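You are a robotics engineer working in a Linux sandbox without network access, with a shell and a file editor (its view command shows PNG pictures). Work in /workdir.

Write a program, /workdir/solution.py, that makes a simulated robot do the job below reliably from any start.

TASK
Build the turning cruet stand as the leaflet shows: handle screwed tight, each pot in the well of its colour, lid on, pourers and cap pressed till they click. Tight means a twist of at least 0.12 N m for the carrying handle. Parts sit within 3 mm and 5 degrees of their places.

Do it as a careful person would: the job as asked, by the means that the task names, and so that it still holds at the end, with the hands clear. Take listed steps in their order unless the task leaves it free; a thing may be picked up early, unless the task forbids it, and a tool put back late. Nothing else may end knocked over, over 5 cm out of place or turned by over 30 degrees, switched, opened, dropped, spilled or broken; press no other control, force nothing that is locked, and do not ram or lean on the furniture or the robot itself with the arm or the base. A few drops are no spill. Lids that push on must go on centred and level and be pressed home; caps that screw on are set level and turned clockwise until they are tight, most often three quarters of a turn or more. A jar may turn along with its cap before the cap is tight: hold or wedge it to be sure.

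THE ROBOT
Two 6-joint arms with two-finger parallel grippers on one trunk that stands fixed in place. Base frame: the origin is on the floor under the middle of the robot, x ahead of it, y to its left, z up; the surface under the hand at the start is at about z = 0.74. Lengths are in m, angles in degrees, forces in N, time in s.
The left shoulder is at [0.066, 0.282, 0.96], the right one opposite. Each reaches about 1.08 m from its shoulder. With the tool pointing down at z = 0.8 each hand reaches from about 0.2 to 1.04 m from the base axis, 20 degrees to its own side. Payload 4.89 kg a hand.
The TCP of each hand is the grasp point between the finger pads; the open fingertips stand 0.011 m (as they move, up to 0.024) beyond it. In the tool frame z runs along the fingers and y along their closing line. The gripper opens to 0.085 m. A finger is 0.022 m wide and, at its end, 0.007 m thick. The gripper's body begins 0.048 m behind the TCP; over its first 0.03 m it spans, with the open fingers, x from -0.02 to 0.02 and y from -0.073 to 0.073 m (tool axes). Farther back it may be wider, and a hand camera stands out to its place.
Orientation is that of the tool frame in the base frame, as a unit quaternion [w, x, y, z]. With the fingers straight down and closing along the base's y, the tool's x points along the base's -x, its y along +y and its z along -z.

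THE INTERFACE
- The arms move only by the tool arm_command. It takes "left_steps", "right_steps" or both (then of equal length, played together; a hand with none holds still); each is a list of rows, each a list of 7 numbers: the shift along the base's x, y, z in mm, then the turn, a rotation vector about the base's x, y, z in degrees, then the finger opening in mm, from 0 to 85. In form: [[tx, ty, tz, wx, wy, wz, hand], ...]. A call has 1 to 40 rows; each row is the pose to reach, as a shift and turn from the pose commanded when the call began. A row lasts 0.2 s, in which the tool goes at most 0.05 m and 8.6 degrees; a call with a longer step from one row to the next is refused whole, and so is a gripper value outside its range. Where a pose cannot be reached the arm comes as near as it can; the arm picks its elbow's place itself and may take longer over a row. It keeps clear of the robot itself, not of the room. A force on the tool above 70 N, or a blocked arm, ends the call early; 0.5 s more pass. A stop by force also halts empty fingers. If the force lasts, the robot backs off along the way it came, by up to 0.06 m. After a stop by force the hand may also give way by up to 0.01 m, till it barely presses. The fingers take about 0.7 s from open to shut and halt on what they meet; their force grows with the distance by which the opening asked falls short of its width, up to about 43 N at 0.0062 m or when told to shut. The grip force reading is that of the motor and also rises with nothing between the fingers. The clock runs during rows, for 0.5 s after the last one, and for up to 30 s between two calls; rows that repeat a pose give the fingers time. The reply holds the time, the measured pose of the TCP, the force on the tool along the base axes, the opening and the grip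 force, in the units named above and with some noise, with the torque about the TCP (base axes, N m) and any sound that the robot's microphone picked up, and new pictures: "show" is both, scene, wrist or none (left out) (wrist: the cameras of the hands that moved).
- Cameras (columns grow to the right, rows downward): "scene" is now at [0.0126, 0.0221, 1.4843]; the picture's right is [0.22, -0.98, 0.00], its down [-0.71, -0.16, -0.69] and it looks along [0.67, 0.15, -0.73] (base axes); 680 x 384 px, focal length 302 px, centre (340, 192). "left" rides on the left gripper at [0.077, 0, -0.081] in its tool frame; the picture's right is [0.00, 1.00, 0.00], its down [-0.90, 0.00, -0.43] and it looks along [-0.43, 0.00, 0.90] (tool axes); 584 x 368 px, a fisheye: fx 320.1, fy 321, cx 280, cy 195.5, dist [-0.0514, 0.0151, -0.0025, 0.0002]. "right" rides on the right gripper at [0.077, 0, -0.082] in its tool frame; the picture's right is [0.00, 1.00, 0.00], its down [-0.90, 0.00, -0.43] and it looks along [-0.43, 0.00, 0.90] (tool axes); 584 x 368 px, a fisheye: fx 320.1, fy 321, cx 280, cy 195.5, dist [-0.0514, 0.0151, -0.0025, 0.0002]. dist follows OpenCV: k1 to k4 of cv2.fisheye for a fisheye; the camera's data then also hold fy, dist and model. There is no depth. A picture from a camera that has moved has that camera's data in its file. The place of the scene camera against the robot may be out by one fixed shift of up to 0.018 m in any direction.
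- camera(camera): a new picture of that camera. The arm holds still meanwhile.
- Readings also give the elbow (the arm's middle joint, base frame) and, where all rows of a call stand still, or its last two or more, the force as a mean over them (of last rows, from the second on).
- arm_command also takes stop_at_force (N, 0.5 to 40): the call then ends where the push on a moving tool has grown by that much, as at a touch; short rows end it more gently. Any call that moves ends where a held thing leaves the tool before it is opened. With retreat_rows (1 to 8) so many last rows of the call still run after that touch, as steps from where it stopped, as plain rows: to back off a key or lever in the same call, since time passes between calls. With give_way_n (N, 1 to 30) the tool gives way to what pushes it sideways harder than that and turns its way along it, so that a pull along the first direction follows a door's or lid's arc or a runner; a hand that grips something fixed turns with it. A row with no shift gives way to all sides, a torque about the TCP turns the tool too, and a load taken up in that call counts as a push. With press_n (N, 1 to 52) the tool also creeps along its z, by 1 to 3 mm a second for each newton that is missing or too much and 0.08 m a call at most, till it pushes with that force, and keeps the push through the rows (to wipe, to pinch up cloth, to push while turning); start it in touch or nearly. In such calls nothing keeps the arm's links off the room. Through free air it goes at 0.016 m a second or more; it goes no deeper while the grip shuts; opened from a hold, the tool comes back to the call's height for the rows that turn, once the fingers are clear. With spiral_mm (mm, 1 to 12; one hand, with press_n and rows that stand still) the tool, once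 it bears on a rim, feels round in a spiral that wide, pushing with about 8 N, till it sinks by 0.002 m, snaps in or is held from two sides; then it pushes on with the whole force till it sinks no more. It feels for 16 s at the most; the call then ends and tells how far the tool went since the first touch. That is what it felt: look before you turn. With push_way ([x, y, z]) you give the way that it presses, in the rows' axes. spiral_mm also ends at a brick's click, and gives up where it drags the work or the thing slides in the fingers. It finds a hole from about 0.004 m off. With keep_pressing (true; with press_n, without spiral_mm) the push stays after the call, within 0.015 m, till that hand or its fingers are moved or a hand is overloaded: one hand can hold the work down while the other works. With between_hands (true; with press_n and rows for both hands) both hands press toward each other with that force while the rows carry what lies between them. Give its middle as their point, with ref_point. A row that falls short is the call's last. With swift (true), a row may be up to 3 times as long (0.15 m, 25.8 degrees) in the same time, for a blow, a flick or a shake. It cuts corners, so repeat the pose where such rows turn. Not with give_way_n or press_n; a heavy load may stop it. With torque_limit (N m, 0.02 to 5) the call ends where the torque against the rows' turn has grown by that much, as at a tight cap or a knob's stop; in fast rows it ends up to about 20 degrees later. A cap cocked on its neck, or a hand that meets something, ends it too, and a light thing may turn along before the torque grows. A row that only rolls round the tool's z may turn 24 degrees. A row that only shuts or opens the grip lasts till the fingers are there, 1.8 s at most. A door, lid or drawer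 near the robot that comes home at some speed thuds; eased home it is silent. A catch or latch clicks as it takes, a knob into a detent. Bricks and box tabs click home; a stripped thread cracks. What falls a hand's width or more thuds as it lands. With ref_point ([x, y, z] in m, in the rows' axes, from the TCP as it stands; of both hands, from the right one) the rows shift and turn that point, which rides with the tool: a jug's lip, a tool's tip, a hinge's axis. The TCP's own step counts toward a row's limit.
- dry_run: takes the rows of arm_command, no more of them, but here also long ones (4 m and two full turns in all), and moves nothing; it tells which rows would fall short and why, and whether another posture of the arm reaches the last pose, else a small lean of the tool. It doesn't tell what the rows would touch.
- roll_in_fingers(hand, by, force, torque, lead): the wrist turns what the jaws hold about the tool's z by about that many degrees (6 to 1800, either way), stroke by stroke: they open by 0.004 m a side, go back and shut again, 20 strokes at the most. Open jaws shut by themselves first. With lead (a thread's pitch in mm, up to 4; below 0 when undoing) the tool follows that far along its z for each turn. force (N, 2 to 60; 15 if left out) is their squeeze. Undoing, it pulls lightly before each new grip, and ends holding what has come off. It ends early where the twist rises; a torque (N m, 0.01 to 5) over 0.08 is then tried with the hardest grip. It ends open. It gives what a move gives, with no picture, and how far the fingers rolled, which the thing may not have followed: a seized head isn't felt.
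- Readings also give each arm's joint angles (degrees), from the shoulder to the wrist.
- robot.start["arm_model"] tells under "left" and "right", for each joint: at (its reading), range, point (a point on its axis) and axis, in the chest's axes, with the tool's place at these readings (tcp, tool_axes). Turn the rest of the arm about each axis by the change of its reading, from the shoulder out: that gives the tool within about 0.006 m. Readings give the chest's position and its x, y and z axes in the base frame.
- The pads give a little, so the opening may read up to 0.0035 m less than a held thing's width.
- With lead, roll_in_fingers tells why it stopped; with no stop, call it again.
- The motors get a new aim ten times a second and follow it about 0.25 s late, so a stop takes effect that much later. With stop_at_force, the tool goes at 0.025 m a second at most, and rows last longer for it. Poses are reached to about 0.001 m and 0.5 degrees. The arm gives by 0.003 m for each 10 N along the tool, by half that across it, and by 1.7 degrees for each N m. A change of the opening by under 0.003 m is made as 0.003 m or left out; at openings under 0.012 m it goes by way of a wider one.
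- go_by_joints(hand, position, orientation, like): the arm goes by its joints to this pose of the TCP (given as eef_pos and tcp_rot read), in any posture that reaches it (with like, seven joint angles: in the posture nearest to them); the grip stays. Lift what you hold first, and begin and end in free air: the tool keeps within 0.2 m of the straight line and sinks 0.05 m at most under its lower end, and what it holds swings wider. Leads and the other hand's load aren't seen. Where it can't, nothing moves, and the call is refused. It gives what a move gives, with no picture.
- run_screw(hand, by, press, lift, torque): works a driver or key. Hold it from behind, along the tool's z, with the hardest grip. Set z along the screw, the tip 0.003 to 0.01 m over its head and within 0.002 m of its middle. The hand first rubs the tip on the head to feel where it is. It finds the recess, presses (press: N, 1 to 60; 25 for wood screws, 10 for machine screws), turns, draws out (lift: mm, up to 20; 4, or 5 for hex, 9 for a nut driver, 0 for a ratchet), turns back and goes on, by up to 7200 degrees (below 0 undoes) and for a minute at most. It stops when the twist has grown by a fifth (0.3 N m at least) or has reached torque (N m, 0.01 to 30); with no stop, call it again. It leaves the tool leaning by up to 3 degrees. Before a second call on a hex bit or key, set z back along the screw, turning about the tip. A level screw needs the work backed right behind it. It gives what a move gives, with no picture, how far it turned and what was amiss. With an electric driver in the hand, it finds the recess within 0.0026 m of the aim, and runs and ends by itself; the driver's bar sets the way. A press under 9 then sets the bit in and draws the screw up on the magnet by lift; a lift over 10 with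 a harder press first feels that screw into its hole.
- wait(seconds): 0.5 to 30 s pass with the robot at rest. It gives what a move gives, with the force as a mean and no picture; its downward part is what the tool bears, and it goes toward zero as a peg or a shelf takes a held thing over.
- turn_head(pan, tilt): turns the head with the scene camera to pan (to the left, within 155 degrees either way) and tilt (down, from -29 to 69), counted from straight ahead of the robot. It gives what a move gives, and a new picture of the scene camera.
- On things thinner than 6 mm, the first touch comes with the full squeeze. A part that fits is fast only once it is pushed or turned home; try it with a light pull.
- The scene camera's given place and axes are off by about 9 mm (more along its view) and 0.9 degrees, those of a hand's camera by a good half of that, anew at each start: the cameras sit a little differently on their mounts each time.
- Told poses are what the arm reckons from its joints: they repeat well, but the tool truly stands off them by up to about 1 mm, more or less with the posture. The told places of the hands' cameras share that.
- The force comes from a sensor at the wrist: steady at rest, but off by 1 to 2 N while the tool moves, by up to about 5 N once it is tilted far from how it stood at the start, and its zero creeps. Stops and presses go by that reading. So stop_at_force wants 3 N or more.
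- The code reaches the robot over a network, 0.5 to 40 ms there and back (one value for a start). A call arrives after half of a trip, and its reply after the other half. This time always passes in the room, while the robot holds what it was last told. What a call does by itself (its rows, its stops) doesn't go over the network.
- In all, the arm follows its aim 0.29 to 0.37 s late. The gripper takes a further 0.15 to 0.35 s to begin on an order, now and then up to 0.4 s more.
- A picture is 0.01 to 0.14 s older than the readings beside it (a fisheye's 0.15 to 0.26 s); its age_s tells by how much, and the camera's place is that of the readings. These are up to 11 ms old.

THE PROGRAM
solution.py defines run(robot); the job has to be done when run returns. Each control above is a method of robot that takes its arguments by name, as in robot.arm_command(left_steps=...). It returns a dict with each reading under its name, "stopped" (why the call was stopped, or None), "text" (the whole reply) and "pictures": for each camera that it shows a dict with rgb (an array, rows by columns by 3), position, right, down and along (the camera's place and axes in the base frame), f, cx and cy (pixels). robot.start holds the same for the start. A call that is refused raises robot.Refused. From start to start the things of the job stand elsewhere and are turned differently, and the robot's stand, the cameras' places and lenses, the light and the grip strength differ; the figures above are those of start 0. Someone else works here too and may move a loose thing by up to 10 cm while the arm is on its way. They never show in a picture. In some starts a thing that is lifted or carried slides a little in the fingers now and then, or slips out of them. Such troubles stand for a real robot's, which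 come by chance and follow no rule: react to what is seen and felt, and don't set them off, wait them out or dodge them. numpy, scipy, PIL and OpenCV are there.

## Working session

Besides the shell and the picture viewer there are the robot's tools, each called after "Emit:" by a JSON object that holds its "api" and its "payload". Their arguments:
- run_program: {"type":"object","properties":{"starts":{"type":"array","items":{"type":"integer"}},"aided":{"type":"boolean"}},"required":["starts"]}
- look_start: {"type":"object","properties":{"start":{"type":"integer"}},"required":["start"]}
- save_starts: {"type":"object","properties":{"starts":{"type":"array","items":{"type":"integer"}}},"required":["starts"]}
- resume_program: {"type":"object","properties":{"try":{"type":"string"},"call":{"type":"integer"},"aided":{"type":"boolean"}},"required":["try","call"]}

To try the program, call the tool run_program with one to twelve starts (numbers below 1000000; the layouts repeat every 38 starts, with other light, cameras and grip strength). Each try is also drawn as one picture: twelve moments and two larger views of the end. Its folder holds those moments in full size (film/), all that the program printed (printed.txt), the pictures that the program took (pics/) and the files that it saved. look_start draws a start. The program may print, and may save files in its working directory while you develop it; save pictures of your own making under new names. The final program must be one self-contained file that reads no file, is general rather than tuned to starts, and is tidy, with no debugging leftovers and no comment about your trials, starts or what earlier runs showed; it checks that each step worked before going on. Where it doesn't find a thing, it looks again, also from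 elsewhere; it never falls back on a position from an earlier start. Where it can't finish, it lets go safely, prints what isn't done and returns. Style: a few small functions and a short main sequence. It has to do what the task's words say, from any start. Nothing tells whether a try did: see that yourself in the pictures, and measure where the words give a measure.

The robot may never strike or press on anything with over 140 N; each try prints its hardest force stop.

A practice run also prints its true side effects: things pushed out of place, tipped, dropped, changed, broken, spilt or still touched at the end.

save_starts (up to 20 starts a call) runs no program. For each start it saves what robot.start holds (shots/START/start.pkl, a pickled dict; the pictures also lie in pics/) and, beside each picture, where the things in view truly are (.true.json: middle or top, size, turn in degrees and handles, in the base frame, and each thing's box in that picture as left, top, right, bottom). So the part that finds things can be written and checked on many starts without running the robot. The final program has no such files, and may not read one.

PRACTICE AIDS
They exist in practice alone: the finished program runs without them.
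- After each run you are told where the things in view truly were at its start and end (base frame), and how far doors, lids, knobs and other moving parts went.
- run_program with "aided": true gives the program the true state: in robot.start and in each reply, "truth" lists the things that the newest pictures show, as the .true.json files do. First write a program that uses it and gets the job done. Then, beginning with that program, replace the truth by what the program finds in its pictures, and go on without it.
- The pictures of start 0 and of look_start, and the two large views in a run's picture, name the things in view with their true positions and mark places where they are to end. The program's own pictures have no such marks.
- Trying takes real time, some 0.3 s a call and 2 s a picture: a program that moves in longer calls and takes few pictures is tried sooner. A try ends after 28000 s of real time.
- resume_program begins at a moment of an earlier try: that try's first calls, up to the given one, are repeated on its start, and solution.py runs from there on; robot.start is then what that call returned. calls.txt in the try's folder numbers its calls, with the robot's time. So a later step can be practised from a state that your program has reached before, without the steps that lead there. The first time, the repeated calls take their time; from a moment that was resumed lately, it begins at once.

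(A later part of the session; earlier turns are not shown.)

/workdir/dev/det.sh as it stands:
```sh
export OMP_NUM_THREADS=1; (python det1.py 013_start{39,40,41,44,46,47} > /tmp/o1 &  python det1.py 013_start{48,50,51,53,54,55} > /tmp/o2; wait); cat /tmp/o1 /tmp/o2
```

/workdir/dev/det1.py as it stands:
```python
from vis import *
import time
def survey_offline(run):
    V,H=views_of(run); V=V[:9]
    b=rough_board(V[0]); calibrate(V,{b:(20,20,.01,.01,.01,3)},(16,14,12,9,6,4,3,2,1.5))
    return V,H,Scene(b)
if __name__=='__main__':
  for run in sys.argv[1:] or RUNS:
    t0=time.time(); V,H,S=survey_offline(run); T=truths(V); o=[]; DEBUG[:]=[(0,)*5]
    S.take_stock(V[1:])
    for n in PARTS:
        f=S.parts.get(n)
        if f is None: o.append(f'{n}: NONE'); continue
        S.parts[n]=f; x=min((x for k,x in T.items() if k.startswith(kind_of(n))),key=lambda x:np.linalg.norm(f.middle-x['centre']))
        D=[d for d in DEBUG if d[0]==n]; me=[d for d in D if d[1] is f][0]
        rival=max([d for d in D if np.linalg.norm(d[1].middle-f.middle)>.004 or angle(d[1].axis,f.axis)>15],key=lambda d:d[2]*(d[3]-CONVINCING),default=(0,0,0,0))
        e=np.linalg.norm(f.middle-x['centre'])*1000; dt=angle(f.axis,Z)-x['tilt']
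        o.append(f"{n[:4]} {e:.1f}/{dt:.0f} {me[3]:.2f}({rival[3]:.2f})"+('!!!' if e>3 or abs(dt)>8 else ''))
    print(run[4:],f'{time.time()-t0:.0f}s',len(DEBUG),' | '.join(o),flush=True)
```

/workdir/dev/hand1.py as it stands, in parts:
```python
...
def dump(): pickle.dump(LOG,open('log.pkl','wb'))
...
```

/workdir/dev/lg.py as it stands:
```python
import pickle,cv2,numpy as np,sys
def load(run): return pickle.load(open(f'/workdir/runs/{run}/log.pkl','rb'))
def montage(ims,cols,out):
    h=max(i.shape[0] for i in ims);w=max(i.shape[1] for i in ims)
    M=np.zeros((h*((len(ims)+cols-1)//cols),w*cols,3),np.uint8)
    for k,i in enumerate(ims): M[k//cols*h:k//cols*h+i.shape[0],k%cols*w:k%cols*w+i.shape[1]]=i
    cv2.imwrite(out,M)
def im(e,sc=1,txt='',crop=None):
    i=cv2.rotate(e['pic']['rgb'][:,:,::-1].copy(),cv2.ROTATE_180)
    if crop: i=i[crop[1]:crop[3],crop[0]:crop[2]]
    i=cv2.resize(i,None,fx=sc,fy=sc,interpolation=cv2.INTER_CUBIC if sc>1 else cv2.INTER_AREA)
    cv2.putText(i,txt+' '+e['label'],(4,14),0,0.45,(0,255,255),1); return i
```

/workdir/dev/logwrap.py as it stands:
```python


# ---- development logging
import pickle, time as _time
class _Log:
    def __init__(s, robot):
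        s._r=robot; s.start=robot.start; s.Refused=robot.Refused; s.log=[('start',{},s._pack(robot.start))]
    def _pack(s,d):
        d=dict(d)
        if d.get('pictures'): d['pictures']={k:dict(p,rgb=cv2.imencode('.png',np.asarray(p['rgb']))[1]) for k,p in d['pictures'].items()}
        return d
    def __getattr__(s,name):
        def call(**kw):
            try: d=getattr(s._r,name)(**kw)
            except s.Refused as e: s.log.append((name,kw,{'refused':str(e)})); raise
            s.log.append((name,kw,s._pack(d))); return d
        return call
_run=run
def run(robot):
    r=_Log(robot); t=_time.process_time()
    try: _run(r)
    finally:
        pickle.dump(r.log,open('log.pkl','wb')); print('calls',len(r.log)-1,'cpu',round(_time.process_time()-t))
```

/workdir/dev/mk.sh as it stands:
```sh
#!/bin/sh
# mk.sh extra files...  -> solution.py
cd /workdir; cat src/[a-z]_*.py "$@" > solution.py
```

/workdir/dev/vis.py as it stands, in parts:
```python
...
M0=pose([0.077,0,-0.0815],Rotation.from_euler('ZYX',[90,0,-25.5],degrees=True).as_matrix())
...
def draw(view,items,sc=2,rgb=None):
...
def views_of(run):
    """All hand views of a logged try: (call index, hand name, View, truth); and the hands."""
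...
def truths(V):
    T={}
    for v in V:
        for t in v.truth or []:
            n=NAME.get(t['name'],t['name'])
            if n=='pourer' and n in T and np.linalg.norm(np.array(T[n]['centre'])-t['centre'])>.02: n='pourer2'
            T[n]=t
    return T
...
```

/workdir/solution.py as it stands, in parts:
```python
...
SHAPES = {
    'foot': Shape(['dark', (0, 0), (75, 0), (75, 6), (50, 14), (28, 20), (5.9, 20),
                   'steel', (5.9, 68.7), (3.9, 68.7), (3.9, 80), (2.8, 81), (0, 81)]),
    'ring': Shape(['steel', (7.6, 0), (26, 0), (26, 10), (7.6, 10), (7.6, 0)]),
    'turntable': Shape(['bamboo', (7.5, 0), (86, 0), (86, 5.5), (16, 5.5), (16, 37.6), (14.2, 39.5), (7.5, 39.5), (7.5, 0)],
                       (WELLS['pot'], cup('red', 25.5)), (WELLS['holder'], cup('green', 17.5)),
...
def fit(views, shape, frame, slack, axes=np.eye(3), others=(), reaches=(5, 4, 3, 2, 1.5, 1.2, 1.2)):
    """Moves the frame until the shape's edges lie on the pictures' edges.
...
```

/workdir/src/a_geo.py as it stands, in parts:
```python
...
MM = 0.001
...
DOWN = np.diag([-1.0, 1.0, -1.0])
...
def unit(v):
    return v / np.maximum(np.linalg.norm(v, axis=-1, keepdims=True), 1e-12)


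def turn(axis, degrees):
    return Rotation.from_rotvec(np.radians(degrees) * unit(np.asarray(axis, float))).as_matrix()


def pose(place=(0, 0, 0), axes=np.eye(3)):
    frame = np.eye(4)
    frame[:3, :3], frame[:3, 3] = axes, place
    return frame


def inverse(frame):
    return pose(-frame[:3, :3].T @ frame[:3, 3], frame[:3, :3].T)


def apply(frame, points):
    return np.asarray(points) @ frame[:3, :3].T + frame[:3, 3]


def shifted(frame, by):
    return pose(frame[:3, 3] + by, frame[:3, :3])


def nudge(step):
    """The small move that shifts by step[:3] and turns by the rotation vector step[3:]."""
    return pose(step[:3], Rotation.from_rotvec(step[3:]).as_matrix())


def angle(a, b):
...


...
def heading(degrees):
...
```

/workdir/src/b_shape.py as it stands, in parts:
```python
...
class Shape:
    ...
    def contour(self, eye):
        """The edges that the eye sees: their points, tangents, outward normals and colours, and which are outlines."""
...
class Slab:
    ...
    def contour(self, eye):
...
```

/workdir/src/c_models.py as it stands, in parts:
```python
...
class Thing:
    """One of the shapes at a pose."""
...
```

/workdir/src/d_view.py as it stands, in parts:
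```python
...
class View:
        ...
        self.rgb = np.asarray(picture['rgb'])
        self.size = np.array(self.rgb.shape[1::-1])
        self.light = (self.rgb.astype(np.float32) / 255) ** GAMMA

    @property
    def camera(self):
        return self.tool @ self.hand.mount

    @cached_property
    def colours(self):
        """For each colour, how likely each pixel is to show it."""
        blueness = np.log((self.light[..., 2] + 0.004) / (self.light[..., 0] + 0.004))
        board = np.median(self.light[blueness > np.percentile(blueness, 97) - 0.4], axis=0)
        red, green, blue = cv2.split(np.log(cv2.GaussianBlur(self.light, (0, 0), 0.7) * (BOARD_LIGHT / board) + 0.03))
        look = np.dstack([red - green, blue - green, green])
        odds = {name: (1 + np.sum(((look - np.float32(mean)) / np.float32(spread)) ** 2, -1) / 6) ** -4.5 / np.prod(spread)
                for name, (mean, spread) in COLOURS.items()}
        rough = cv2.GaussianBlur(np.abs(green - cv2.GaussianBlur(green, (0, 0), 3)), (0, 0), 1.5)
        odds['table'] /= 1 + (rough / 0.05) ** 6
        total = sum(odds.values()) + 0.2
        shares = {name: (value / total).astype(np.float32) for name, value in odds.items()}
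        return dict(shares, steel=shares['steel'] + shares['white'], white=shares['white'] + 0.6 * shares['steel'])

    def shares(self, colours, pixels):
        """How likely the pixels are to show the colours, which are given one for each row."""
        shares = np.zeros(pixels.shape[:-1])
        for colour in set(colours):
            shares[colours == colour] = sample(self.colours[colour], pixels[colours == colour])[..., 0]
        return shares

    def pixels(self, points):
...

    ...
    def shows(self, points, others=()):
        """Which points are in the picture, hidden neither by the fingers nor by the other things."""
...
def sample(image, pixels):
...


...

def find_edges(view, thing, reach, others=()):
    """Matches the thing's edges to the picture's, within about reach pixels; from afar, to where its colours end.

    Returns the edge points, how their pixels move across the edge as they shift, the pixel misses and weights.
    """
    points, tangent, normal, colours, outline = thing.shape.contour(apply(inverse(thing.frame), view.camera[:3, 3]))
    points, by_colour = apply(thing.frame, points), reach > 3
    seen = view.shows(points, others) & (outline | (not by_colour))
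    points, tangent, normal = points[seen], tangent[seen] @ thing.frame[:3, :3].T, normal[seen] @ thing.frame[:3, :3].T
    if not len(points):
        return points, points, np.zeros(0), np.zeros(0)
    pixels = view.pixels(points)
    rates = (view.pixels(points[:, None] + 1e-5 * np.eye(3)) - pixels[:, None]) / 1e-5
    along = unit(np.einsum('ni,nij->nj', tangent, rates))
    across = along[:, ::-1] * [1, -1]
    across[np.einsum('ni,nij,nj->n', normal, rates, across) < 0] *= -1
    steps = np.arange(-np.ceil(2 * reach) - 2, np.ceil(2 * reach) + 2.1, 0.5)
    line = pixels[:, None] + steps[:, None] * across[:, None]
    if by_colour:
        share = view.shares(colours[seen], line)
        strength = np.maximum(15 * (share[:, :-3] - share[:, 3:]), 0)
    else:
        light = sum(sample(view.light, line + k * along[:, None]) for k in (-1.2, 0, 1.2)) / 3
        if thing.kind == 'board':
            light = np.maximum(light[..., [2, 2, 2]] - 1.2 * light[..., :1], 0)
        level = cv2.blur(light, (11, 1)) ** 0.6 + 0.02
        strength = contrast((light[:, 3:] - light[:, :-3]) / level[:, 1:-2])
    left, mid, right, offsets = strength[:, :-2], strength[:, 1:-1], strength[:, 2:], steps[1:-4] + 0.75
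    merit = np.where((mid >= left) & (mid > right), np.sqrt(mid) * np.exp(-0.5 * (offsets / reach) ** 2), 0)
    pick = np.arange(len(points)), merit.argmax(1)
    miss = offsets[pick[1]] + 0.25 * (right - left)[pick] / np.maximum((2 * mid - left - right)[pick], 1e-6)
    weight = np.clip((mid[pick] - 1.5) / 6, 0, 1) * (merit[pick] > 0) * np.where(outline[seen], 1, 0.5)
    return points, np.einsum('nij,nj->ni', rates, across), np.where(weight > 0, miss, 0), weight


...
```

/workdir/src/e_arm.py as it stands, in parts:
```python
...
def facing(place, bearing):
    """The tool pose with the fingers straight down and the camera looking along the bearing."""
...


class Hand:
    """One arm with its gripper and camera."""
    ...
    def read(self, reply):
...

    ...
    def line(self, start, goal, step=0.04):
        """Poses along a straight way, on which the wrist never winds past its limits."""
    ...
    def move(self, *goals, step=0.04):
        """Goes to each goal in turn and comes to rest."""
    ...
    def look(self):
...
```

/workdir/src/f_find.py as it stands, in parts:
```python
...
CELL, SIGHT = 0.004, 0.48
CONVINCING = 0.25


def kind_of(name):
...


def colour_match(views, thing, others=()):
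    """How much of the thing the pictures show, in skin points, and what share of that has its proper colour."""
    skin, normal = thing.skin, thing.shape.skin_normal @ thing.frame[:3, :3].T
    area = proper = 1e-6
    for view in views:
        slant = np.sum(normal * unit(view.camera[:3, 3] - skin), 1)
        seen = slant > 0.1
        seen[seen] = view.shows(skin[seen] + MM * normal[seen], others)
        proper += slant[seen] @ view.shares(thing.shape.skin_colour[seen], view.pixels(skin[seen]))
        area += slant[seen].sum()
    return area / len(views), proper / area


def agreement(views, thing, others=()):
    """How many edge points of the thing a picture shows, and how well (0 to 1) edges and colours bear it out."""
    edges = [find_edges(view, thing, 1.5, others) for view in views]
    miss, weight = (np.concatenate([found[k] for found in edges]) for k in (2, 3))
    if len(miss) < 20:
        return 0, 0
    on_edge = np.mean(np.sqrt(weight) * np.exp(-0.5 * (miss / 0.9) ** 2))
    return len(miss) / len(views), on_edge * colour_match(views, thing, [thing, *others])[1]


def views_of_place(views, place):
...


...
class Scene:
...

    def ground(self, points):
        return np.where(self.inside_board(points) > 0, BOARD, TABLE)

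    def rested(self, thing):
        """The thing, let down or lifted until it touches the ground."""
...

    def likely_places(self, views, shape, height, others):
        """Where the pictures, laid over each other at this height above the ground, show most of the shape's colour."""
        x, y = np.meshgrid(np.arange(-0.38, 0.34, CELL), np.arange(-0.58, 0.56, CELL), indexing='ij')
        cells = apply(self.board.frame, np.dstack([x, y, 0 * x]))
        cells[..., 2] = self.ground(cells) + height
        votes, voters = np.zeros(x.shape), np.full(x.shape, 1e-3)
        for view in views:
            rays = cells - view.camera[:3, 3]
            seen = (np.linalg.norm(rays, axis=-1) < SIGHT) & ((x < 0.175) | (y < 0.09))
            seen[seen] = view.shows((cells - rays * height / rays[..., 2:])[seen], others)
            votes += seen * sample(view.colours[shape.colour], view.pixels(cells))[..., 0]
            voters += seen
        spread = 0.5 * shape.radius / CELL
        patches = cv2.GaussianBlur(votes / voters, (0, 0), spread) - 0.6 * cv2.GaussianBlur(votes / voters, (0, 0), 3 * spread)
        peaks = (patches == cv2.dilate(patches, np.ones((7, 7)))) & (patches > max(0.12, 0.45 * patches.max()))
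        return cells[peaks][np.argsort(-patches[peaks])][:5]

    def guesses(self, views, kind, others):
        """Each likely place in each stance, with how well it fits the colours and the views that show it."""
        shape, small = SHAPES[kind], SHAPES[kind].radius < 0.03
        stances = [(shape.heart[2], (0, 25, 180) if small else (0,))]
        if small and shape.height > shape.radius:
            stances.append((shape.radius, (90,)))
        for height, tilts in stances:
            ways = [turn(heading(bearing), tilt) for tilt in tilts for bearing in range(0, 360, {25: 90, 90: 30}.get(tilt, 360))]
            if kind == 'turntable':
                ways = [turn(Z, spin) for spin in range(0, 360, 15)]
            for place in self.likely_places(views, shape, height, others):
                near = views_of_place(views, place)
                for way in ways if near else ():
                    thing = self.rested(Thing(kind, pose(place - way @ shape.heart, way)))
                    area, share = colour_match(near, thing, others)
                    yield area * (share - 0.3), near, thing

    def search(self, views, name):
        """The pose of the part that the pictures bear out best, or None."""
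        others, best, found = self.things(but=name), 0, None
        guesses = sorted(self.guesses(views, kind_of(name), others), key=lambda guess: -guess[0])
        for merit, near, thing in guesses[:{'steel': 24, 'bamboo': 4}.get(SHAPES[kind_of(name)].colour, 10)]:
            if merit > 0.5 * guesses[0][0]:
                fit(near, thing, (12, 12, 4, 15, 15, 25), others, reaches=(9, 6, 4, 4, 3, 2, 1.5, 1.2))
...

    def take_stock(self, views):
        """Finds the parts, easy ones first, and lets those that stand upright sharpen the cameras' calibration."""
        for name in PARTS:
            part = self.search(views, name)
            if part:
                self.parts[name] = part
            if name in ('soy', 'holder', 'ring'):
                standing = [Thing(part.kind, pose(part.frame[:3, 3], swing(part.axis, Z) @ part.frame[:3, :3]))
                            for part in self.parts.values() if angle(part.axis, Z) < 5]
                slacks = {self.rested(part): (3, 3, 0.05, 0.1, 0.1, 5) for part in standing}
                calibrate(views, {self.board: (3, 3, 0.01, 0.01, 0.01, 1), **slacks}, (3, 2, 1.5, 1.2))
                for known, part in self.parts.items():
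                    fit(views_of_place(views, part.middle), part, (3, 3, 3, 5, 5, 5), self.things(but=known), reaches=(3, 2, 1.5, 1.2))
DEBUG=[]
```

View /tmp/m.png

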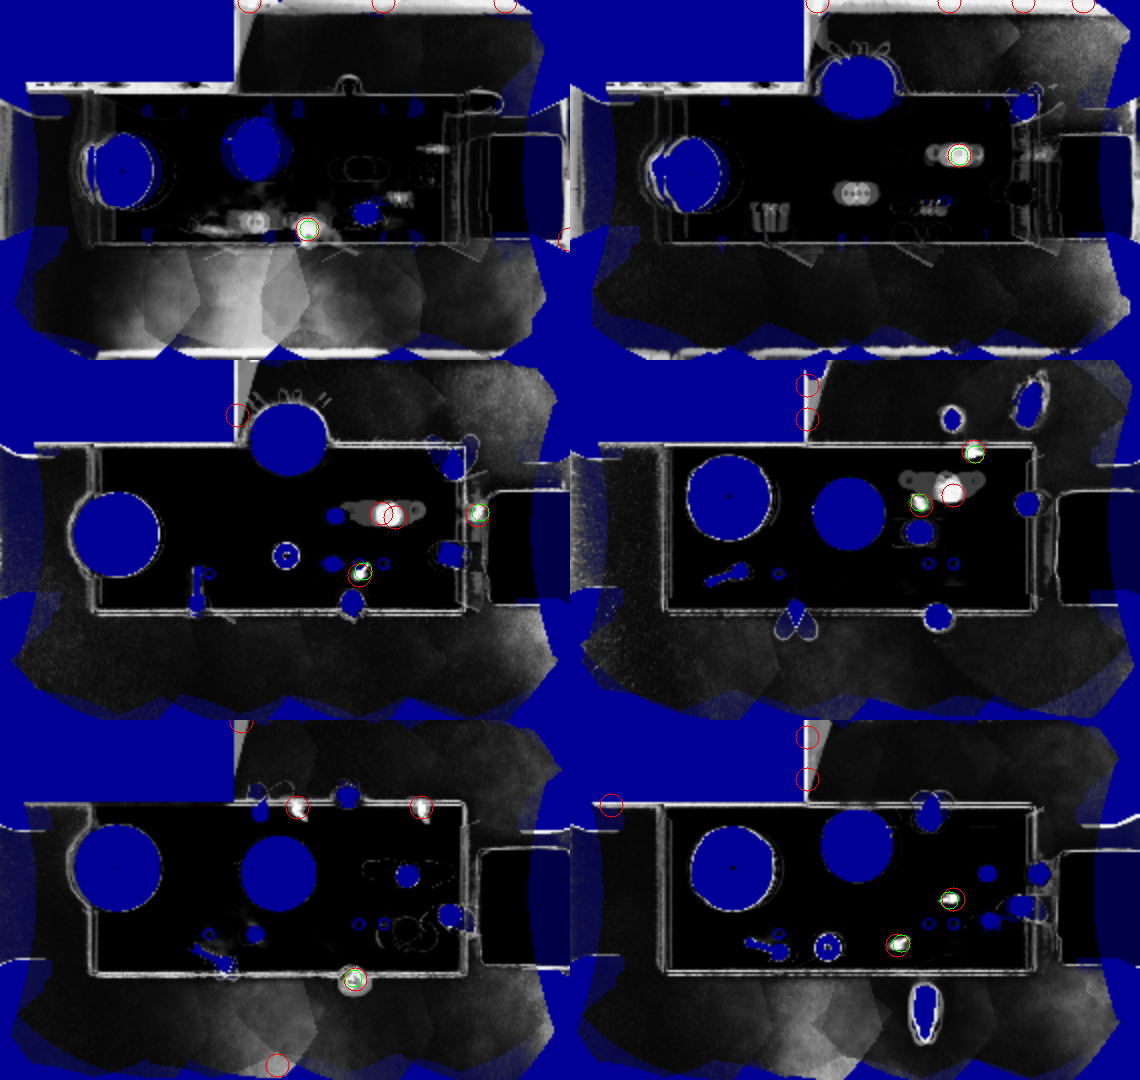

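```bash
cd /workdir && python - <<'E'
import re
s=open('src/f_find.py').read()
a=s.index("    def likely_places"); b=s.index("    def take_stock")
s=s[:a]+'''    def likely_places(self, views, shape, height, others):
        """Where the pictures, laid over each other at this height above the ground, show most of the shape's colour."""
        x, y = np.meshgrid(np.arange(-0.38, 0.34, CELL), np.arange(-0.58, 0.56, CELL), indexing='ij')
        cells = apply(self.board.frame, np.dstack([x, y, 0 * x]))
        cells[..., 2] = self.ground(cells) + height
        votes, voters = np.zeros(x.shape), np.full(x.shape, 1e-3)
        for view in views:
            rays = cells - view.camera[:3, 3]
            behind = cells - rays * height / rays[..., 2:]
            seen = (np.linalg.norm(rays, axis=-1) < SIGHT) & ~self.walled(behind, 0.015)
            seen[seen] = view.shows(behind[seen], others)
            votes += seen * sample(view.colours[shape.colour], view.pixels(cells))[..., 0]
            voters += seen
        spread = 0.5 * shape.radius / CELL
        patches = cv2.GaussianBlur(votes / voters, (0, 0), spread) - 0.6 * cv2.GaussianBlur(votes / voters, (0, 0), 3 * spread)
        peaks = (patches == cv2.dilate(patches, np.ones((7, 7)))) & (patches > max(0.12, 0.45 * patches.max()))
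        return cells[peaks][np.argsort(-patches[peaks])][:4]

    def guesses(self, views, kind, others):
        """For each likely place, standing and lying, the poses that fit the colours best, with the views of them."""
        shape, small = SHAPES[kind], SHAPES[kind].radius < 0.03
        stances = [(shape.heart[2], (0, 25, 180) if small else (0,))]
        if kind in LYING:
            stances.append((shape.radius, (90, 115) if kind == 'pourer' else (LYING[kind],)))
        for height, tilts in stances:
            ways = [turn(heading(bearing), tilt) for tilt in tilts
                    for bearing in range(0, 360, {0: 360, 180: 360, 25: 90}.get(tilt, 30))]
            if kind == 'turntable':
                ways = [turn(Z, spin) for spin in range(0, 360, 15)]
            for place in self.likely_places(views, shape, height, others):
                near = views_of_place(views, place)
                things = [self.rested(Thing(kind, pose(place - way @ shape.heart, way))) for way in ways if near]
                merits = [area * (share - 0.3) for area, share in (colour_match(near, thing, others) for thing in things)]
                yield from ((near, things[i]) for i in np.argsort(merits)[::-1][:4] if merits[i] > 0.6 * abs(max(merits)))

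    def search(self, views, name):
        """The pose of the part that the pictures bear out best, or None."""
        others, best, found = self.things(but=name), 0, None
        for near, thing in self.guesses(views, kind_of(name), others):
            fit(near, thing, (12, 12, 4, 15, 15, 25), others, reaches=(9, 6, 4, 4, 3, 2, 1.5, 1.2))
            size, match = agreement(near, thing, others)
            if DEBUG: DEBUG.append((name, thing, size, match))
            if size * (match - CONVINCING) > best:
                best, found = size * (match - CONVINCING), thing
        return found

'''+s[b:]
s=s.replace('''    def ground(self, points):''','''    def walled(self, points, margin=0):
        """Which points lie in the walls behind and left of the bench, or in the leaflet that leans there."""
        x, y = np.moveaxis(apply(inverse(self.board.frame), points)[..., :2] + margin, -1, 0)
        return (x > 0.38) | (y > 0.6) | ((x > 0.175) & (y > 0.08))

    def ground(self, points):''')
s=s.replace("CONVINCING = 0.25","CONVINCING = 0.25\nLYING = {'soy': 90, 'vinegar': 90, 'holder': 90, 'pot': 90, 'cap': 90, 'pourer': 90, 'handle': 84.5}")
open('src/f_find.py','w').write(s)
E
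cd dev; bash det.sh | sed 's/ | /\n/g' | awk '/^start/{printf "\n%s %s %s:",$1,$2,$3} /!!!|NONE/{printf " [%s]",$0}'
```

```text
start39 25s 177:
start40 21s 162: [ring: NONE] [pour 5.9/-5 0.27(0.23)!!!] [pourer 2: NONE]
start41 15s 169: [pour 8.0/-84 0.34(0.33)!!!] [pour 4.1/23 0.33(0.34)!!!]
start44 15s 169:
start46 20s 165:
start47 24s 179:
start48 22s 167: [soy 3.7/12 0.33(0.25)!!!] [pour 2.3/12 0.32(0.30)!!!]
start50 18s 180: [soy 25.1/-3 0.32(0.32)!!!]
start51 22s 162:
start53 21s 162: [pour 3.6/14 0.39(0.36)!!!] [pour 3.0/13 0.36(0.35)!!!]
start54 23s 159: [pour 11.1/-111 0.29(0.26)!!!]
start55 25s 166:
```

```bash
cd /workdir/dev && cat > det4.py <<'E'
from det1 import *
# det4.py out run:kind ... : fits drawn on the nearest views
rows=[]
for arg in sys.argv[2:]:
    run,kind=arg.split(':'); run='013_start'+run
    V,H,S=survey_offline(run); T=truths(V); DEBUG[:]=[(0,)*5]; S.take_stock(V[1:])
    for k,x in T.items():
        if not k.startswith(kind): continue
        c=np.array(x['centre']); near=views_of_place(V[1:],c); near.sort(key=lambda v:np.linalg.norm(v.camera[:3,3]-c)); ims=[]
        D=sorted([d for d in DEBUG[1:] if d[0].startswith(kind) and np.linalg.norm(d[1].middle-c)<.04],key=lambda d:-d[3])
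        print(arg,k,c,x['tilt'],[(round(d[3],2),round(angle(d[1].axis,Z))) for d in D[:8]],[[t['centre'] for t in v.truth if kind in t['name'] and np.linalg.norm(c-t['centre'])<.02] for v in near[:3]])
        for v in near[:5]:
            sc=3; i=cv2.rotate(draw(v,[D[0][1]] if D else [],sc),cv2.ROTATE_180); u,w=(v.pixels(c)*sc).astype(int); r=100
            ims.append(cv2.copyMakeBorder(i,2*r,2*r,2*r,2*r,cv2.BORDER_CONSTANT)[w+r:w+3*r,u+r:u+3*r])
        rows+=ims+[np.zeros_like(ims[0])]*(5-len(ims))
montage(rows,5,sys.argv[1])
E
python det4.py /tmp/m.png 40:pourer 40:ring 41:pourer 53:pourer
```

```text
40:pourer pourer [ 0.886 -0.172  0.765] 90 [(np.float64(0.23), 118), (np.float64(0.23), 118), (np.float64(0.21), 118), (np.float64(0.21), 118), (np.float64(0.21), 20), (np.float64(0.21), 20), (np.float64(0.19), 120), (np.float64(0.19), 120)] [[[0.886, -0.172, 0.765]], [[0.886, -0.172, 0.765]], [[0.886, -0.172, 0.765]]]
40:pourer pourer2 [0.889 0.075 0.765] 90 [(np.float64(0.27), 85), (np.float64(0.22), 25), (np.float64(0.22), 112), (np.float64(0.2), 115), (np.float64(0.2), 36), (np.float64(0.2), 23), (np.float64(0.18), 21), (np.float64(0.15), 111)] [[[0.889, 0.075, 0.765]], [[0.889, 0.075, 0.765]], [[0.889, 0.075, 0.765]]]
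40:ring ring [ 0.565 -0.026  0.754] 22 [(np.float64(0.22), 32), (np.float64(0.15), 160), (np.float64(0.13), 20), (np.float64(0.11), 20)] [[[0.565, -0.026, 0.754]], [[0.565, -0.026, 0.754]]]
41:pourer pourer [0.667 0.038 0.764] 90 [(np.float64(0.34), 6), (np.float64(0.34), 6), (np.float64(0.33), 15), (np.float64(0.25), 120), (np.float64(0.24), 74), (np.float64(0.24), 120), (np.float64(0.23), 26), (np.float64(0.2), 85)] [[[0.667, 0.038, 0.764]], [[0.667, 0.038, 0.764]], [[0.667, 0.038, 0.764]]]
41:pourer pourer2 [ 0.862 -0.13   0.752] 90 [(np.float64(0.34), 10), (np.float64(0.34), 10), (np.float64(0.33), 113), (np.float64(0.33), 113), (np.float64(0.33), 19), (np.float64(0.33), 19), (np.float64(0.29), 15), (np.float64(0.29), 15)] [[[0.862, -0.13, 0.752]], [[0.862, -0.13, 0.752]]]
53:pourer pourer [ 0.449 -0.086  0.753] 90 [(np.float64(0.39), 104), (np.float64(0.36), 88), (np.float64(0.35), 13), (np.float64(0.34), 113), (np.float64(0.33), 20), (np.float64(0.31), 124), (np.float64(0.31), 16), (np.float64(0.31), 112)] [[[0.449, -0.086, 0.753]], [[0.449, -0.086, 0.753]]]
53:pourer pourer2 [ 0.783 -0.409  0.753] 90 [(np.float64(0.36), 103), (np.float64(0.36), 103), (np.float64(0.32), 10), (np.float64(0.32), 10), (np.float64(0.29), 114), (np.float64(0.29), 114), (np.float64(0.28), 35), (np.float64(0.28), 35)] [[[0.783, -0.409, 0.753]], [[0.783, -0.409, 0.753]]]
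```

View /tmp/m.png

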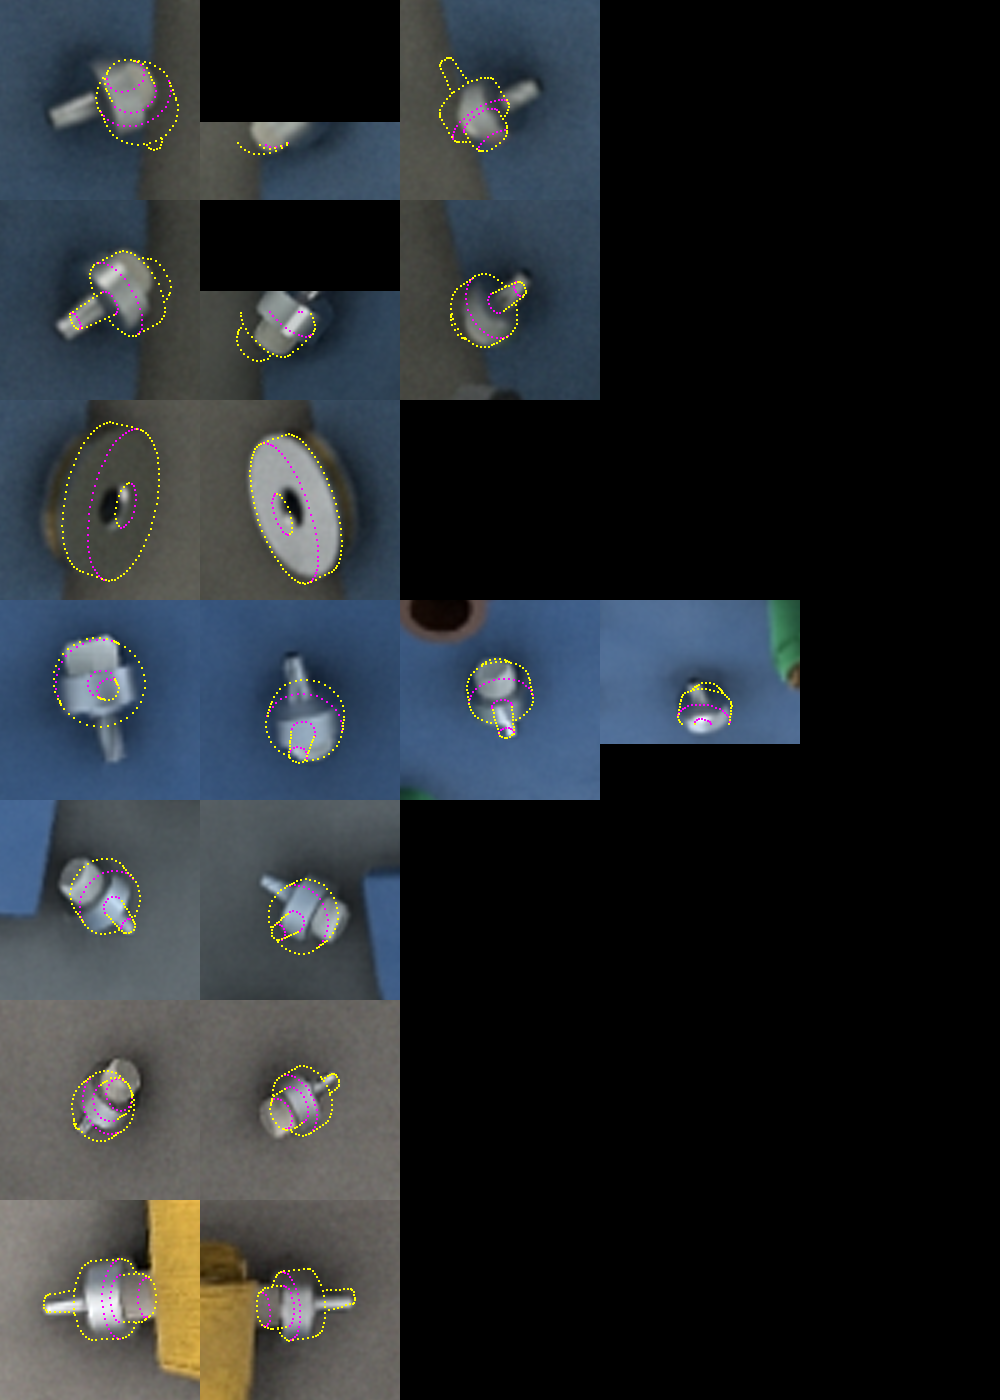

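```bash
cd /workdir && python - <<'E'
s=open('src/d_view.py').read()
s=s.replace('''    def shares(self, colours, pixels):''','''    @cached_property
    def grain(self):
        """For each pixel, how sharply the picture changes near it and across which line, as a doubled angle."""
        level = np.log(cv2.GaussianBlur(self.light, (0, 0), 0.8) + 0.03)
        slope = (cv2.Sobel(level, -1, 1, 0) + 1j * cv2.Sobel(level, -1, 0, 1)) / 8
        doubled = np.sum(slope ** 2, -1) / (np.sum(np.abs(slope) ** 2, -1) + 0.07 ** 2)
        return cv2.GaussianBlur(np.float32(np.dstack([doubled.real, doubled.imag])), (0, 0), 1.2)

    def shares(self, colours, pixels):''')
a=s.index("def find_edges"); b=s.index("    steps = np.arange(-np.ceil")
s=s[:a]+'''def model_edges(view, thing, others):
    """The thing's edge points that the picture shows: their places, pixels, directions across the edge in the picture,
    how far their pixels move that way as they shift, their colours, and which of them are outlines."""
    points, tangent, normal, colours, outline = thing.shape.contour(apply(inverse(thing.frame), view.camera[:3, 3]))
    points, tangent, normal = apply(thing.frame, points), tangent @ thing.frame[:3, :3].T, normal @ thing.frame[:3, :3].T
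    pixels = view.pixels(points)
    rates = (view.pixels(points[:, None] + 1e-5 * np.eye(3)) - pixels[:, None]) / 1e-5
    across = unit(np.einsum('ni,nij->nj', tangent, rates))[:, ::-1] * [1, -1]
    across[np.einsum('ni,nij,nj->n', normal, rates, across) < 0] *= -1
    seen = view.shows(points, others)
    return [column[seen] for column in (points, pixels, across, np.einsum('nij,nj->ni', rates, across), colours, outline)]


def find_edges(view, thing, reach, others=()):
    """Matches the thing's edges to the picture's, within about reach pixels; from afar, to where its colours end.

    Returns the edge points, how their pixels move across the edge as they shift, the pixel misses and weights.
    """
    points, pixels, across, rates, colours, outline = model_edges(view, thing, others)
    if not len(points):
        return points, points, np.zeros(0), np.zeros(0)
    by_colour, along = reach > 4, across[:, ::-1] * [1, -1]
'''+s[b:]
s=s.replace("view.shares(colours[seen], line)","view.shares(colours, line)")
s=s.replace("np.where(outline[seen], 1, 0.5)\n    return points, np.einsum('nij,nj->ni', rates, across),","np.where(outline, 1, 0 if by_colour else 0.5)\n    return points, rates,")
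open('src/d_view.py','w').write(s)

s=open('src/f_find.py').read()
a=s.index("def colour_match"); b=s.index("def agreement")
s=s[:a]+'''def colour_match(views, thing, others=(), shifts=np.zeros((1, 3))):
    """What share of the thing has its proper colour in the pictures, for each of the shifts."""
    skin, normal, colours = thing.skin[::3], thing.shape.skin_normal[::3] @ thing.frame[:3, :3].T, thing.shape.skin_colour[::3]
    area, proper = 1e-6, np.zeros(len(shifts))
    for view in views:
        slant = np.sum(normal * unit(view.camera[:3, 3] - skin), 1)
        seen = slant > 0.1
        seen[seen] = view.shows(skin[seen] + MM * normal[seen], [thing, *others])
        moves = view.pixels(thing.middle + shifts) - view.pixels(thing.middle)
        proper += slant[seen] @ view.shares(colours[seen], view.pixels(skin[seen])[:, None] + moves)
        area += slant[seen].sum()
    return proper / area


def scan(views, thing, others, span):
    """Shifts the thing level, by up to span, to where the pictures look most like it; returns how much they do."""
    steps = np.linspace(-span, span, 15)
    shifts = np.array([(x, y, 0) for x in steps for y in steps])
    count, support = 10, np.zeros(len(shifts))
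    for view in views:
        _, pixels, across, _, _, outline = model_edges(view, thing, others)
        if len(pixels):
            moves = view.pixels(thing.middle + shifts) - view.pixels(thing.middle)
            doubled = np.c_[across[:, 0] ** 2 - across[:, 1] ** 2, 2 * across[:, 0] * across[:, 1]]
            weight = np.where(outline, 1, 0.5)
            support += np.einsum('n,nj,nsj->s', weight, doubled, sample(view.grain, pixels[:, None] + moves))
            count += weight.sum()
    merits = support / count * (colour_match(views, thing, others, shifts) + 0.1)
    thing.frame = shifted(thing.frame, shifts[merits.argmax()])
    return merits.max()


'''+s[b:]
s=s.replace("on_edge * colour_match(views, thing, [thing, *others])[1]","on_edge * colour_match(views, thing, others)[0]")
a=s.index("                things = [self.rested"); b=s.index("    def search")
s=s[:a]+'''                things = [self.rested(Thing(kind, pose(place - way @ shape.heart, way))) for way in ways if near]
                merits = [scan(near, thing, others, 0.007 + 0.15 * shape.bound) for thing in things]
                yield from ((near, things[i]) for i in np.argsort(merits)[::-1][:3] if merits[i] > 0.7 * abs(max(merits)))

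'''+s[b:]
s=s.replace("fit(near, thing, (12, 12, 4, 15, 15, 25), others, reaches=(9, 6, 4, 4, 3, 2, 1.5, 1.2))","fit(near, thing, (5, 5, 3, 8, 8, 10), others, reaches=(4, 3, 3, 2, 1.5, 1.2))")
s=s.replace("{0: 360, 180: 360, 25: 90}.get(tilt, 30)","{0: 360, 180: 360, 25: 90}.get(tilt, 20)")
open('src/f_find.py','w').write(s)
E
cd dev; cat > dets.sh <<'E'
bash det.sh > /tmp/det.out; cat /tmp/det.out | sed 's/ | /\n/g' | awk '/^start/{printf "\n%s %s %s:",$1,$2,$3} /!!!|NONE/{printf " [%s]",$0}'
E
bash dets.sh
```

```text
start39 21s 116:
start40 23s 112:
start41 27s 114:
start44 18s 123: [ring 4.1/167 0.49(0.45)!!!]
start46 24s 116: [hand 6.7/14 0.44(0.39)!!!]
start47 22s 126:
start48 30s 132: [soy 3.0/8 0.28(0.24)!!!]
start50 30s 119: [soy 25.0/-3 0.30(0.27)!!!]
start51 28s 117:
start53 22s 123:
start54 23s 120: [foot: NONE]
start55 28s 120: [ring 2.6/167 0.52(0.47)!!!]
```

```bash
cd /workdir && python - <<'E'
s=open('src/f_find.py').read()
s=s.replace('''        for near, thing in self.guesses(views, kind_of(name), others):
            fit(near, thing, (5, 5, 3, 8, 8, 10), others, reaches=(4, 3, 3, 2, 1.5, 1.2))
''','''        for (near, guess), first in itertools.product(self.guesses(views, kind_of(name), others), ((4,), (9, 6, 5))):
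            thing = fit(near, Thing(guess.kind, guess.frame), (8, 8, 3, 10, 10, 15), others, reaches=(*first, 3, 3, 2, 1.5, 1.2))
''')
s=s.replace("(0, 25, 180) if small else (0,))]","{'foot': (0,), 'turntable': (0,), 'ring': (0, 25)}.get(kind, (0, 25, 180)))]")
s=s.replace("shape, small = SHAPES[kind], SHAPES[kind].radius < 0.03","shape = SHAPES[kind]")
open('src/f_find.py','w').write(s)
E
cd dev; bash dets.sh; echo; head -3 /tmp/det.out
```

```text
start39 37s 227:
start40 34s 221:
start41 32s 227:
start44 36s 253:
start46 35s 229: [cap 2.4/179 0.52(0.76)!!!]
start47 30s 245:
start48 42s 259:
start50 31s 233: [soy 3.7/2 0.53(0.33)!!!]
start51 22s 231:
start53 24s 241:
start54 35s 233:
start55 39s 227:
start39 37s 227 turn 0.7/0 0.42(0.00) | foot 1.0/0 0.57(0.00) | soy 0.6/0 0.45(0.10) | vine 0.9/0 0.72(0.36) | pot 0.8/0 0.41(0.52) | hold 0.9/3 0.75(0.28) | hand 1.5/1 0.54(0.11) | lid 0.7/0 0.66(0.00) | cap 0.6/1 0.74(0.49) | ring 0.2/0 0.72(0.06) | pour 0.5/1 0.52(0.49) | pour 0.5/1 0.49(0.37)
start40 34s 221 turn 0.8/0 0.40(0.00) | foot 1.7/1 0.55(0.00) | soy 0.6/0 0.44(0.14) | vine 0.4/0 0.69(0.24) | pot 0.9/0 0.39(0.46) | hold 0.3/0 0.53(0.26) | hand 1.1/2 0.45(0.06) | lid 0.5/-3 0.53(0.00) | cap 1.5/2 0.65(0.45) | ring 1.2/2 0.35(0.19) | pour 0.8/1 0.44(0.44) | pour 1.1/1 0.44(0.27)
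start41 32s 227 turn 0.8/0 0.39(0.00) | foot 0.5/0 0.50(0.00) | soy 0.5/0 0.44(0.19) | vine 0.7/0 0.80(0.41) | pot 0.4/0 0.45(0.56) | hold 0.6/0 0.54(0.54) | hand 0.9/2 0.54(0.05) | lid 0.5/1 0.66(0.00) | cap 0.5/-1 0.62(0.61) | ring 0.5/0 0.74(0.11) | pour 0.6/-0 0.63(0.52) | pour 0.6/0 0.52(0.34)
```

```bash
cd /workdir
cat > dev/lay.py <<'E'
import json,numpy as np
NAME={'iron foot':'foot','bearing ring':'ring','bamboo turntable':'turntable','soy sauce cruet':'soy','vinegar cruet':'vinegar','chilli pot':'pot','chilli pot lid':'lid','toothpick holder':'holder','carrying handle':'handle','steel pourer':'pourer','toothpick cap':'cap','blue board':'board','yellow t-shirt':'shirt','cruet stand leaflet':'leaflet'}
def layout(s):
    seen={}
    for c in ['scene','left','right']:
        for t in json.load(open(f'/workdir/shots/{s}/pics/000_{c}.true.json'))['things']: seen[(t['name'],tuple(t['centre']))]=t
    T={}
    for t in seen.values():
        n=NAME[t['name']]; T[n+' 2' if n in T else n]=t
    return T
if __name__=='__main__':
  R={'ring':26,'turntable':86,'soy':22,'vinegar':22,'pot':24,'lid':24,'holder':16,'handle':15,'pourer':13,'cap':17}
  for s in range(38):
    T=layout(s); b=np.array(T['board']['centre']); f=np.array(T['foot']['centre'])
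    d=sorted((round(np.linalg.norm((f-t['centre'])[:2])*1000-R[n.split()[0]]),n) for n,t in T.items() if n.split()[0] in R)
    print(s,np.round((f-b)[:2]*1000).astype(int),'L%.2f R%.2f'%(np.hypot(f[0]-.06,f[1]-.42),np.hypot(f[0]-.06,f[1]+.42)),*[f'{n[:4]}{x}' for x,n in d[:2]],end=' | ' if s%2==0 else '\n')
  print(T['leaflet'],T['shirt'])
E
python dev/lay.py; ls runs/011_start0/film | head -20
```

```text
0 [101 -38] L0.72 R0.89 pour132 lid141 | 1 [-64   1] L0.59 R0.86 ring166 soy202
2 [30 -1] L0.77 R0.89 hold110 pour110 | 3 [51 48] L0.68 R0.97 ring129 lid143
4 [ 26 -23] L0.71 R0.88 hold106 cap130 | 5 [30 -1] L0.71 R0.87 lid111 ring121
6 [30  0] L0.81 R0.85 pour105 vine109 | 7 [17 19] L0.75 R0.88 vine99 ring118
8 [30  0] L0.68 R0.78 ring94 vine128 | 9 [45 50] L0.74 R0.88 ring137 vine174
10 [30  0] L0.74 R0.84 pot123 pour129 | 11 [30  0] L0.78 R0.89 pour97 cap108
12 [51  2] L0.76 R0.85 cap139 turn157 | 13 [ 88 -16] L0.83 R0.85 pot129 turn166
14 [43  3] L0.67 R0.84 vine117 ring120 | 15 [ 93 -16] L0.83 R0.85 cap121 soy163
16 [187 -20] L0.89 R0.96 cap170 ring216 | 17 [ 10 -19] L0.69 R0.77 soy121 pour157
18 [30  0] L0.70 R0.90 ring122 soy125 | 19 [ 22 -36] L0.66 R0.83 lid109 pour113
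20 [ 34 -25] L0.76 R0.83 pot121 cap130 | 21 [47 42] L0.77 R0.95 cap142 ring144
22 [26 31] L0.78 R1.02 pot107 cap110 | 23 [30  0] L0.74 R0.96 ring98 pour107
24 [30  0] L0.68 R0.83 ring99 soy100 | 25 [30  0] L0.72 R0.87 hold115 pour121
26 [40 21] L0.69 R0.94 ring99 soy116 | 27 [30  0] L0.70 R0.90 ring107 soy121
28 [-46 -55] L0.70 R0.85 lid118 ring123 | 29 [30  0] L0.77 R0.91 ring100 hold101
30 [30  0] L0.64 R0.90 cap114 ring128 | 31 [44 -3] L0.76 R0.92 ring136 vine168
32 [4 8] L0.78 R0.83 ring110 pour113 | 33 [ 25 -30] L0.74 R0.73 lid108 hold115
34 [30  0] L0.70 R0.80 pour110 hold122 | 35 [30  0] L0.72 R0.87 pour95 ring124
36 [50 25] L0.65 R0.93 soy122 ring141 | 37 [133 -14] L0.86 R0.89 pot126 vine148
00_311s.png
01_328s.png
02_366s.png
03_386s.png
04_431s.png
05_447s.png
06_476s.png
07_503s.png
08_553s.png
09_556s.png
10_602s.png
11_617s.pngTraceback (most recent call last):
  File "/workdir/dev/lay.py", line 17, in <module>
    print(T['leaflet'],T['shirt'])
          ~^^^^^^^^^^^
KeyError: 'leaflet'
```

```bash
cd /workdir && cat > dev/s3.py <<'E'

def run(robot):
    L,R=Hand(robot,'left'),Hand(robot,'right'); L.opening=R.opening=.085
    R.move(facing([.6,-.12,1.0],0))
    # left camera looks along -y at the right hand
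    L.move(pose([.6,.16,1.13],turn(X,-64.5)@turn(Z,-90)@DOWN)); v=L.look(); pickle.dump((v.rgb,v.camera,v.focal,v.centre,v.bend,R.tool),open('a.pkl','wb'))
    R.move(facing([.6,-.12,1.0],-90)); v=L.look(); pickle.dump((v.rgb,v.camera,v.focal,v.centre,v.bend,R.tool),open('b.pkl','wb'))
    for name,T in (('far',facing([1.05,0,.8],0)),('body',pose([.42,.3,.8],turn(Y,-50)@DOWN)),('ok',pose([.6,.3,.8],turn(Y,-50)@DOWN))):
        L.move(facing([.6,.3,1.0],0)); way=L.line(L.aim,T) if name!='far' else [T]
        turns = Rotation.from_matrix([tool[:3, :3] @ L.aim[:3, :3].T for tool in way]).as_rotvec(degrees=True)
        rows = np.c_[[(tool - L.aim)[:3, 3] / MM for tool in way], turns, [85] * len(way)]
        d=robot.dry_run(left_steps=rows.tolist()); print(name,{k:v for k,v in d.items() if k!='pictures'})
E
sh dev/mk.sh dev/s3.py dev/logwrap.py
```

```text
(no output)
```

Emit:
{"api": "run_program", "payload": {"starts": [0]}}

```text
start 0: the program ran to its end; ended at 20 s after 11 calls; force stops 0; side effects: none; picture: runs/014_start0/film.png
truly, at the start (base frame, m): iron foot middle [0.729, 0.167, 0.793], turned 88.0 degrees; bearing ring middle [0.585, 0.251, 0.757], turned 156.0 degrees; bamboo turntable middle [0.662, 0.481, 0.772], turned -180.0 degrees; soy sauce cruet middle [0.795, -0.115, 0.791], turned 27.0 degrees; vinegar cruet middle [0.863, -0.018, 0.762], turned 88.0 degrees; chilli pot middle [0.709, -0.131, 0.773], turned 21.0 degrees; chilli pot lid middle [0.664, 0.015, 0.767], turned 171.0 degrees; toothpick holder middle [0.63, -0.128, 0.781], turned -3.0 degrees; carrying handle middle [0.484, 0.417, 0.765], turned -10.0 degrees; steel pourer middle [0.584, 0.173, 0.764], turned -35.0 degrees; steel pourer middle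 [0.564, -0.056, 0.764], turned 6.0 degrees; toothpick cap middle [0.566, 0.111, 0.761], turned -17.0 degrees; yellow t-shirt middle [0.616, -0.262, 0.752], its own corners (two of the hem, then the upper outer ends) [[0.491, -0.191, 0.742], [0.504, -0.188, 0.752], [0.592, -0.272, 0.756], [0.597, -0.288, 0.745]], the middle of its top edge [0.518, -0.333, 0.749], 25% lying open; blue board middle [0.628, 0.205, 0.753], turned -90.0 degrees; cruet stand leaflet middle [0.918, 0.54, 0.873], turned -90.0 degrees
truly, at the end (base frame, m): iron foot middle [0.729, 0.167, 0.793], turned 88.0 degrees; bearing ring middle [0.585, 0.251, 0.757], turned 156.0 degrees; bamboo turntable middle [0.662, 0.481, 0.772], turned -180.0 degrees; soy sauce cruet middle [0.795, -0.115, 0.791], turned 27.0 degrees; vinegar cruet middle [0.863, -0.018, 0.762], turned 88.0 degrees; chilli pot middle [0.709, -0.131, 0.773], turned 21.0 degrees; chilli pot lid middle [0.664, 0.015, 0.767], turned 171.0 degrees; toothpick holder middle [0.63, -0.128, 0.781], turned -3.0 degrees; carrying handle middle [0.484, 0.417, 0.765], turned -10.0 degrees; steel pourer middle [0.584, 0.173, 0.764], turned -35.0 degrees; steel pourer middle [0.564, -0.056, 0.764], turned 6.0 degrees; toothpick cap middle [0.566, 0.111, 0.761], turned -17.0 degrees; blue board middle [0.628, 0.205, 0.753], turned -90.0 degrees; yellow t-shirt middle [0.616, -0.262, 0.752], its own corners (two of the hem, then the upper outer ends) [[0.491, -0.191, 0.742], [0.504, -0.188, 0.752], [0.592, -0.272, 0.756], [0.597, -0.288, 0.745]], the middle of its top edge [0.518, -0.333, 0.749], 25% lying open; cruet stand leaflet middle [0.918, 0.54, 0.873], turned -90.0 degrees
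far {'stopped': None, 'text': 'left hand would fall short: row 1 (row 1: joint 3 at its end (1 is at the shoulder); short by 0.174 m and 0.0 degrees; no clear posture reaches the last pose from here)', 'left hand would fall short': 'row 1 (row 1: joint 3 at its end (1 is at the shoulder); short by 0.174 m and 0.0 degrees; no clear posture reaches the last pose from here)'}
body {'stopped': None, 'text': "left hand would fall short: row 7, 8 (row 7: the arm would meet the robot's body; short by 0.011 m and 2.0 degrees; no clear posture reaches the last pose from here; it does with the tool turned by [-7.0, 11.0, -8.0] degrees about the base axes)", 'left hand would fall short': "row 7, 8 (row 7: the arm would meet the robot's body; short by 0.011 m and 2.0 degrees; no clear posture reaches the last pose from here; it does with the tool turned by [-7.0, 11.0, -8.0] degrees about the base axes)"}
ok {'stopped': None, 'text': 'every row is in reach', 'every row is in reach': ''}
calls 11 cpu 0
```

```bash
cd /workdir/dev && cat > /tmp/b.py <<'E'
import sys; sys.path.insert(0,'/workdir/dev')
from vis import *
V,H=views_of('014_start0'); ims=[]
H['left'].mount=M0@nudge(np.zeros(6)); H['left'].mount=pose(M0[:3,3]+np.array([10.3,-.8,-6.6])*MM,M0[:3,:3])
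for v,f in zip(V,'ab'):
    T=pickle.load(open(f'/workdir/runs/014_start0/{f}.pkl','rb'))[-1]
    i=cv2.resize(v.rgb[:,:,::-1].copy(),None,fx=2,fy=2,interpolation=cv2.INTER_CUBIC)
    i=np.uint8(255*(i/255)**.7)
    for a in np.arange(-.12,.121,.02):
        for z in np.arange(-.26,.021,.02):
            p=apply(T,[a,0,z] if f=='a' else [0,a,z]); u,w=(v.pixels(p)*2).astype(int)
            cv2.circle(i,(u,w),2,(0,0,255) if abs(a)<1e-6 or abs(z)<1e-6 else (0,255,255) if abs(round(z*1000)%100)<1 else (0,255,0),-1)
    ims.append(cv2.rotate(i,cv2.ROTATE_180)[:,250:950])
montage(ims,2,'/tmp/m.png')
E
python /tmp/b.py
```

```text
(no output)
```

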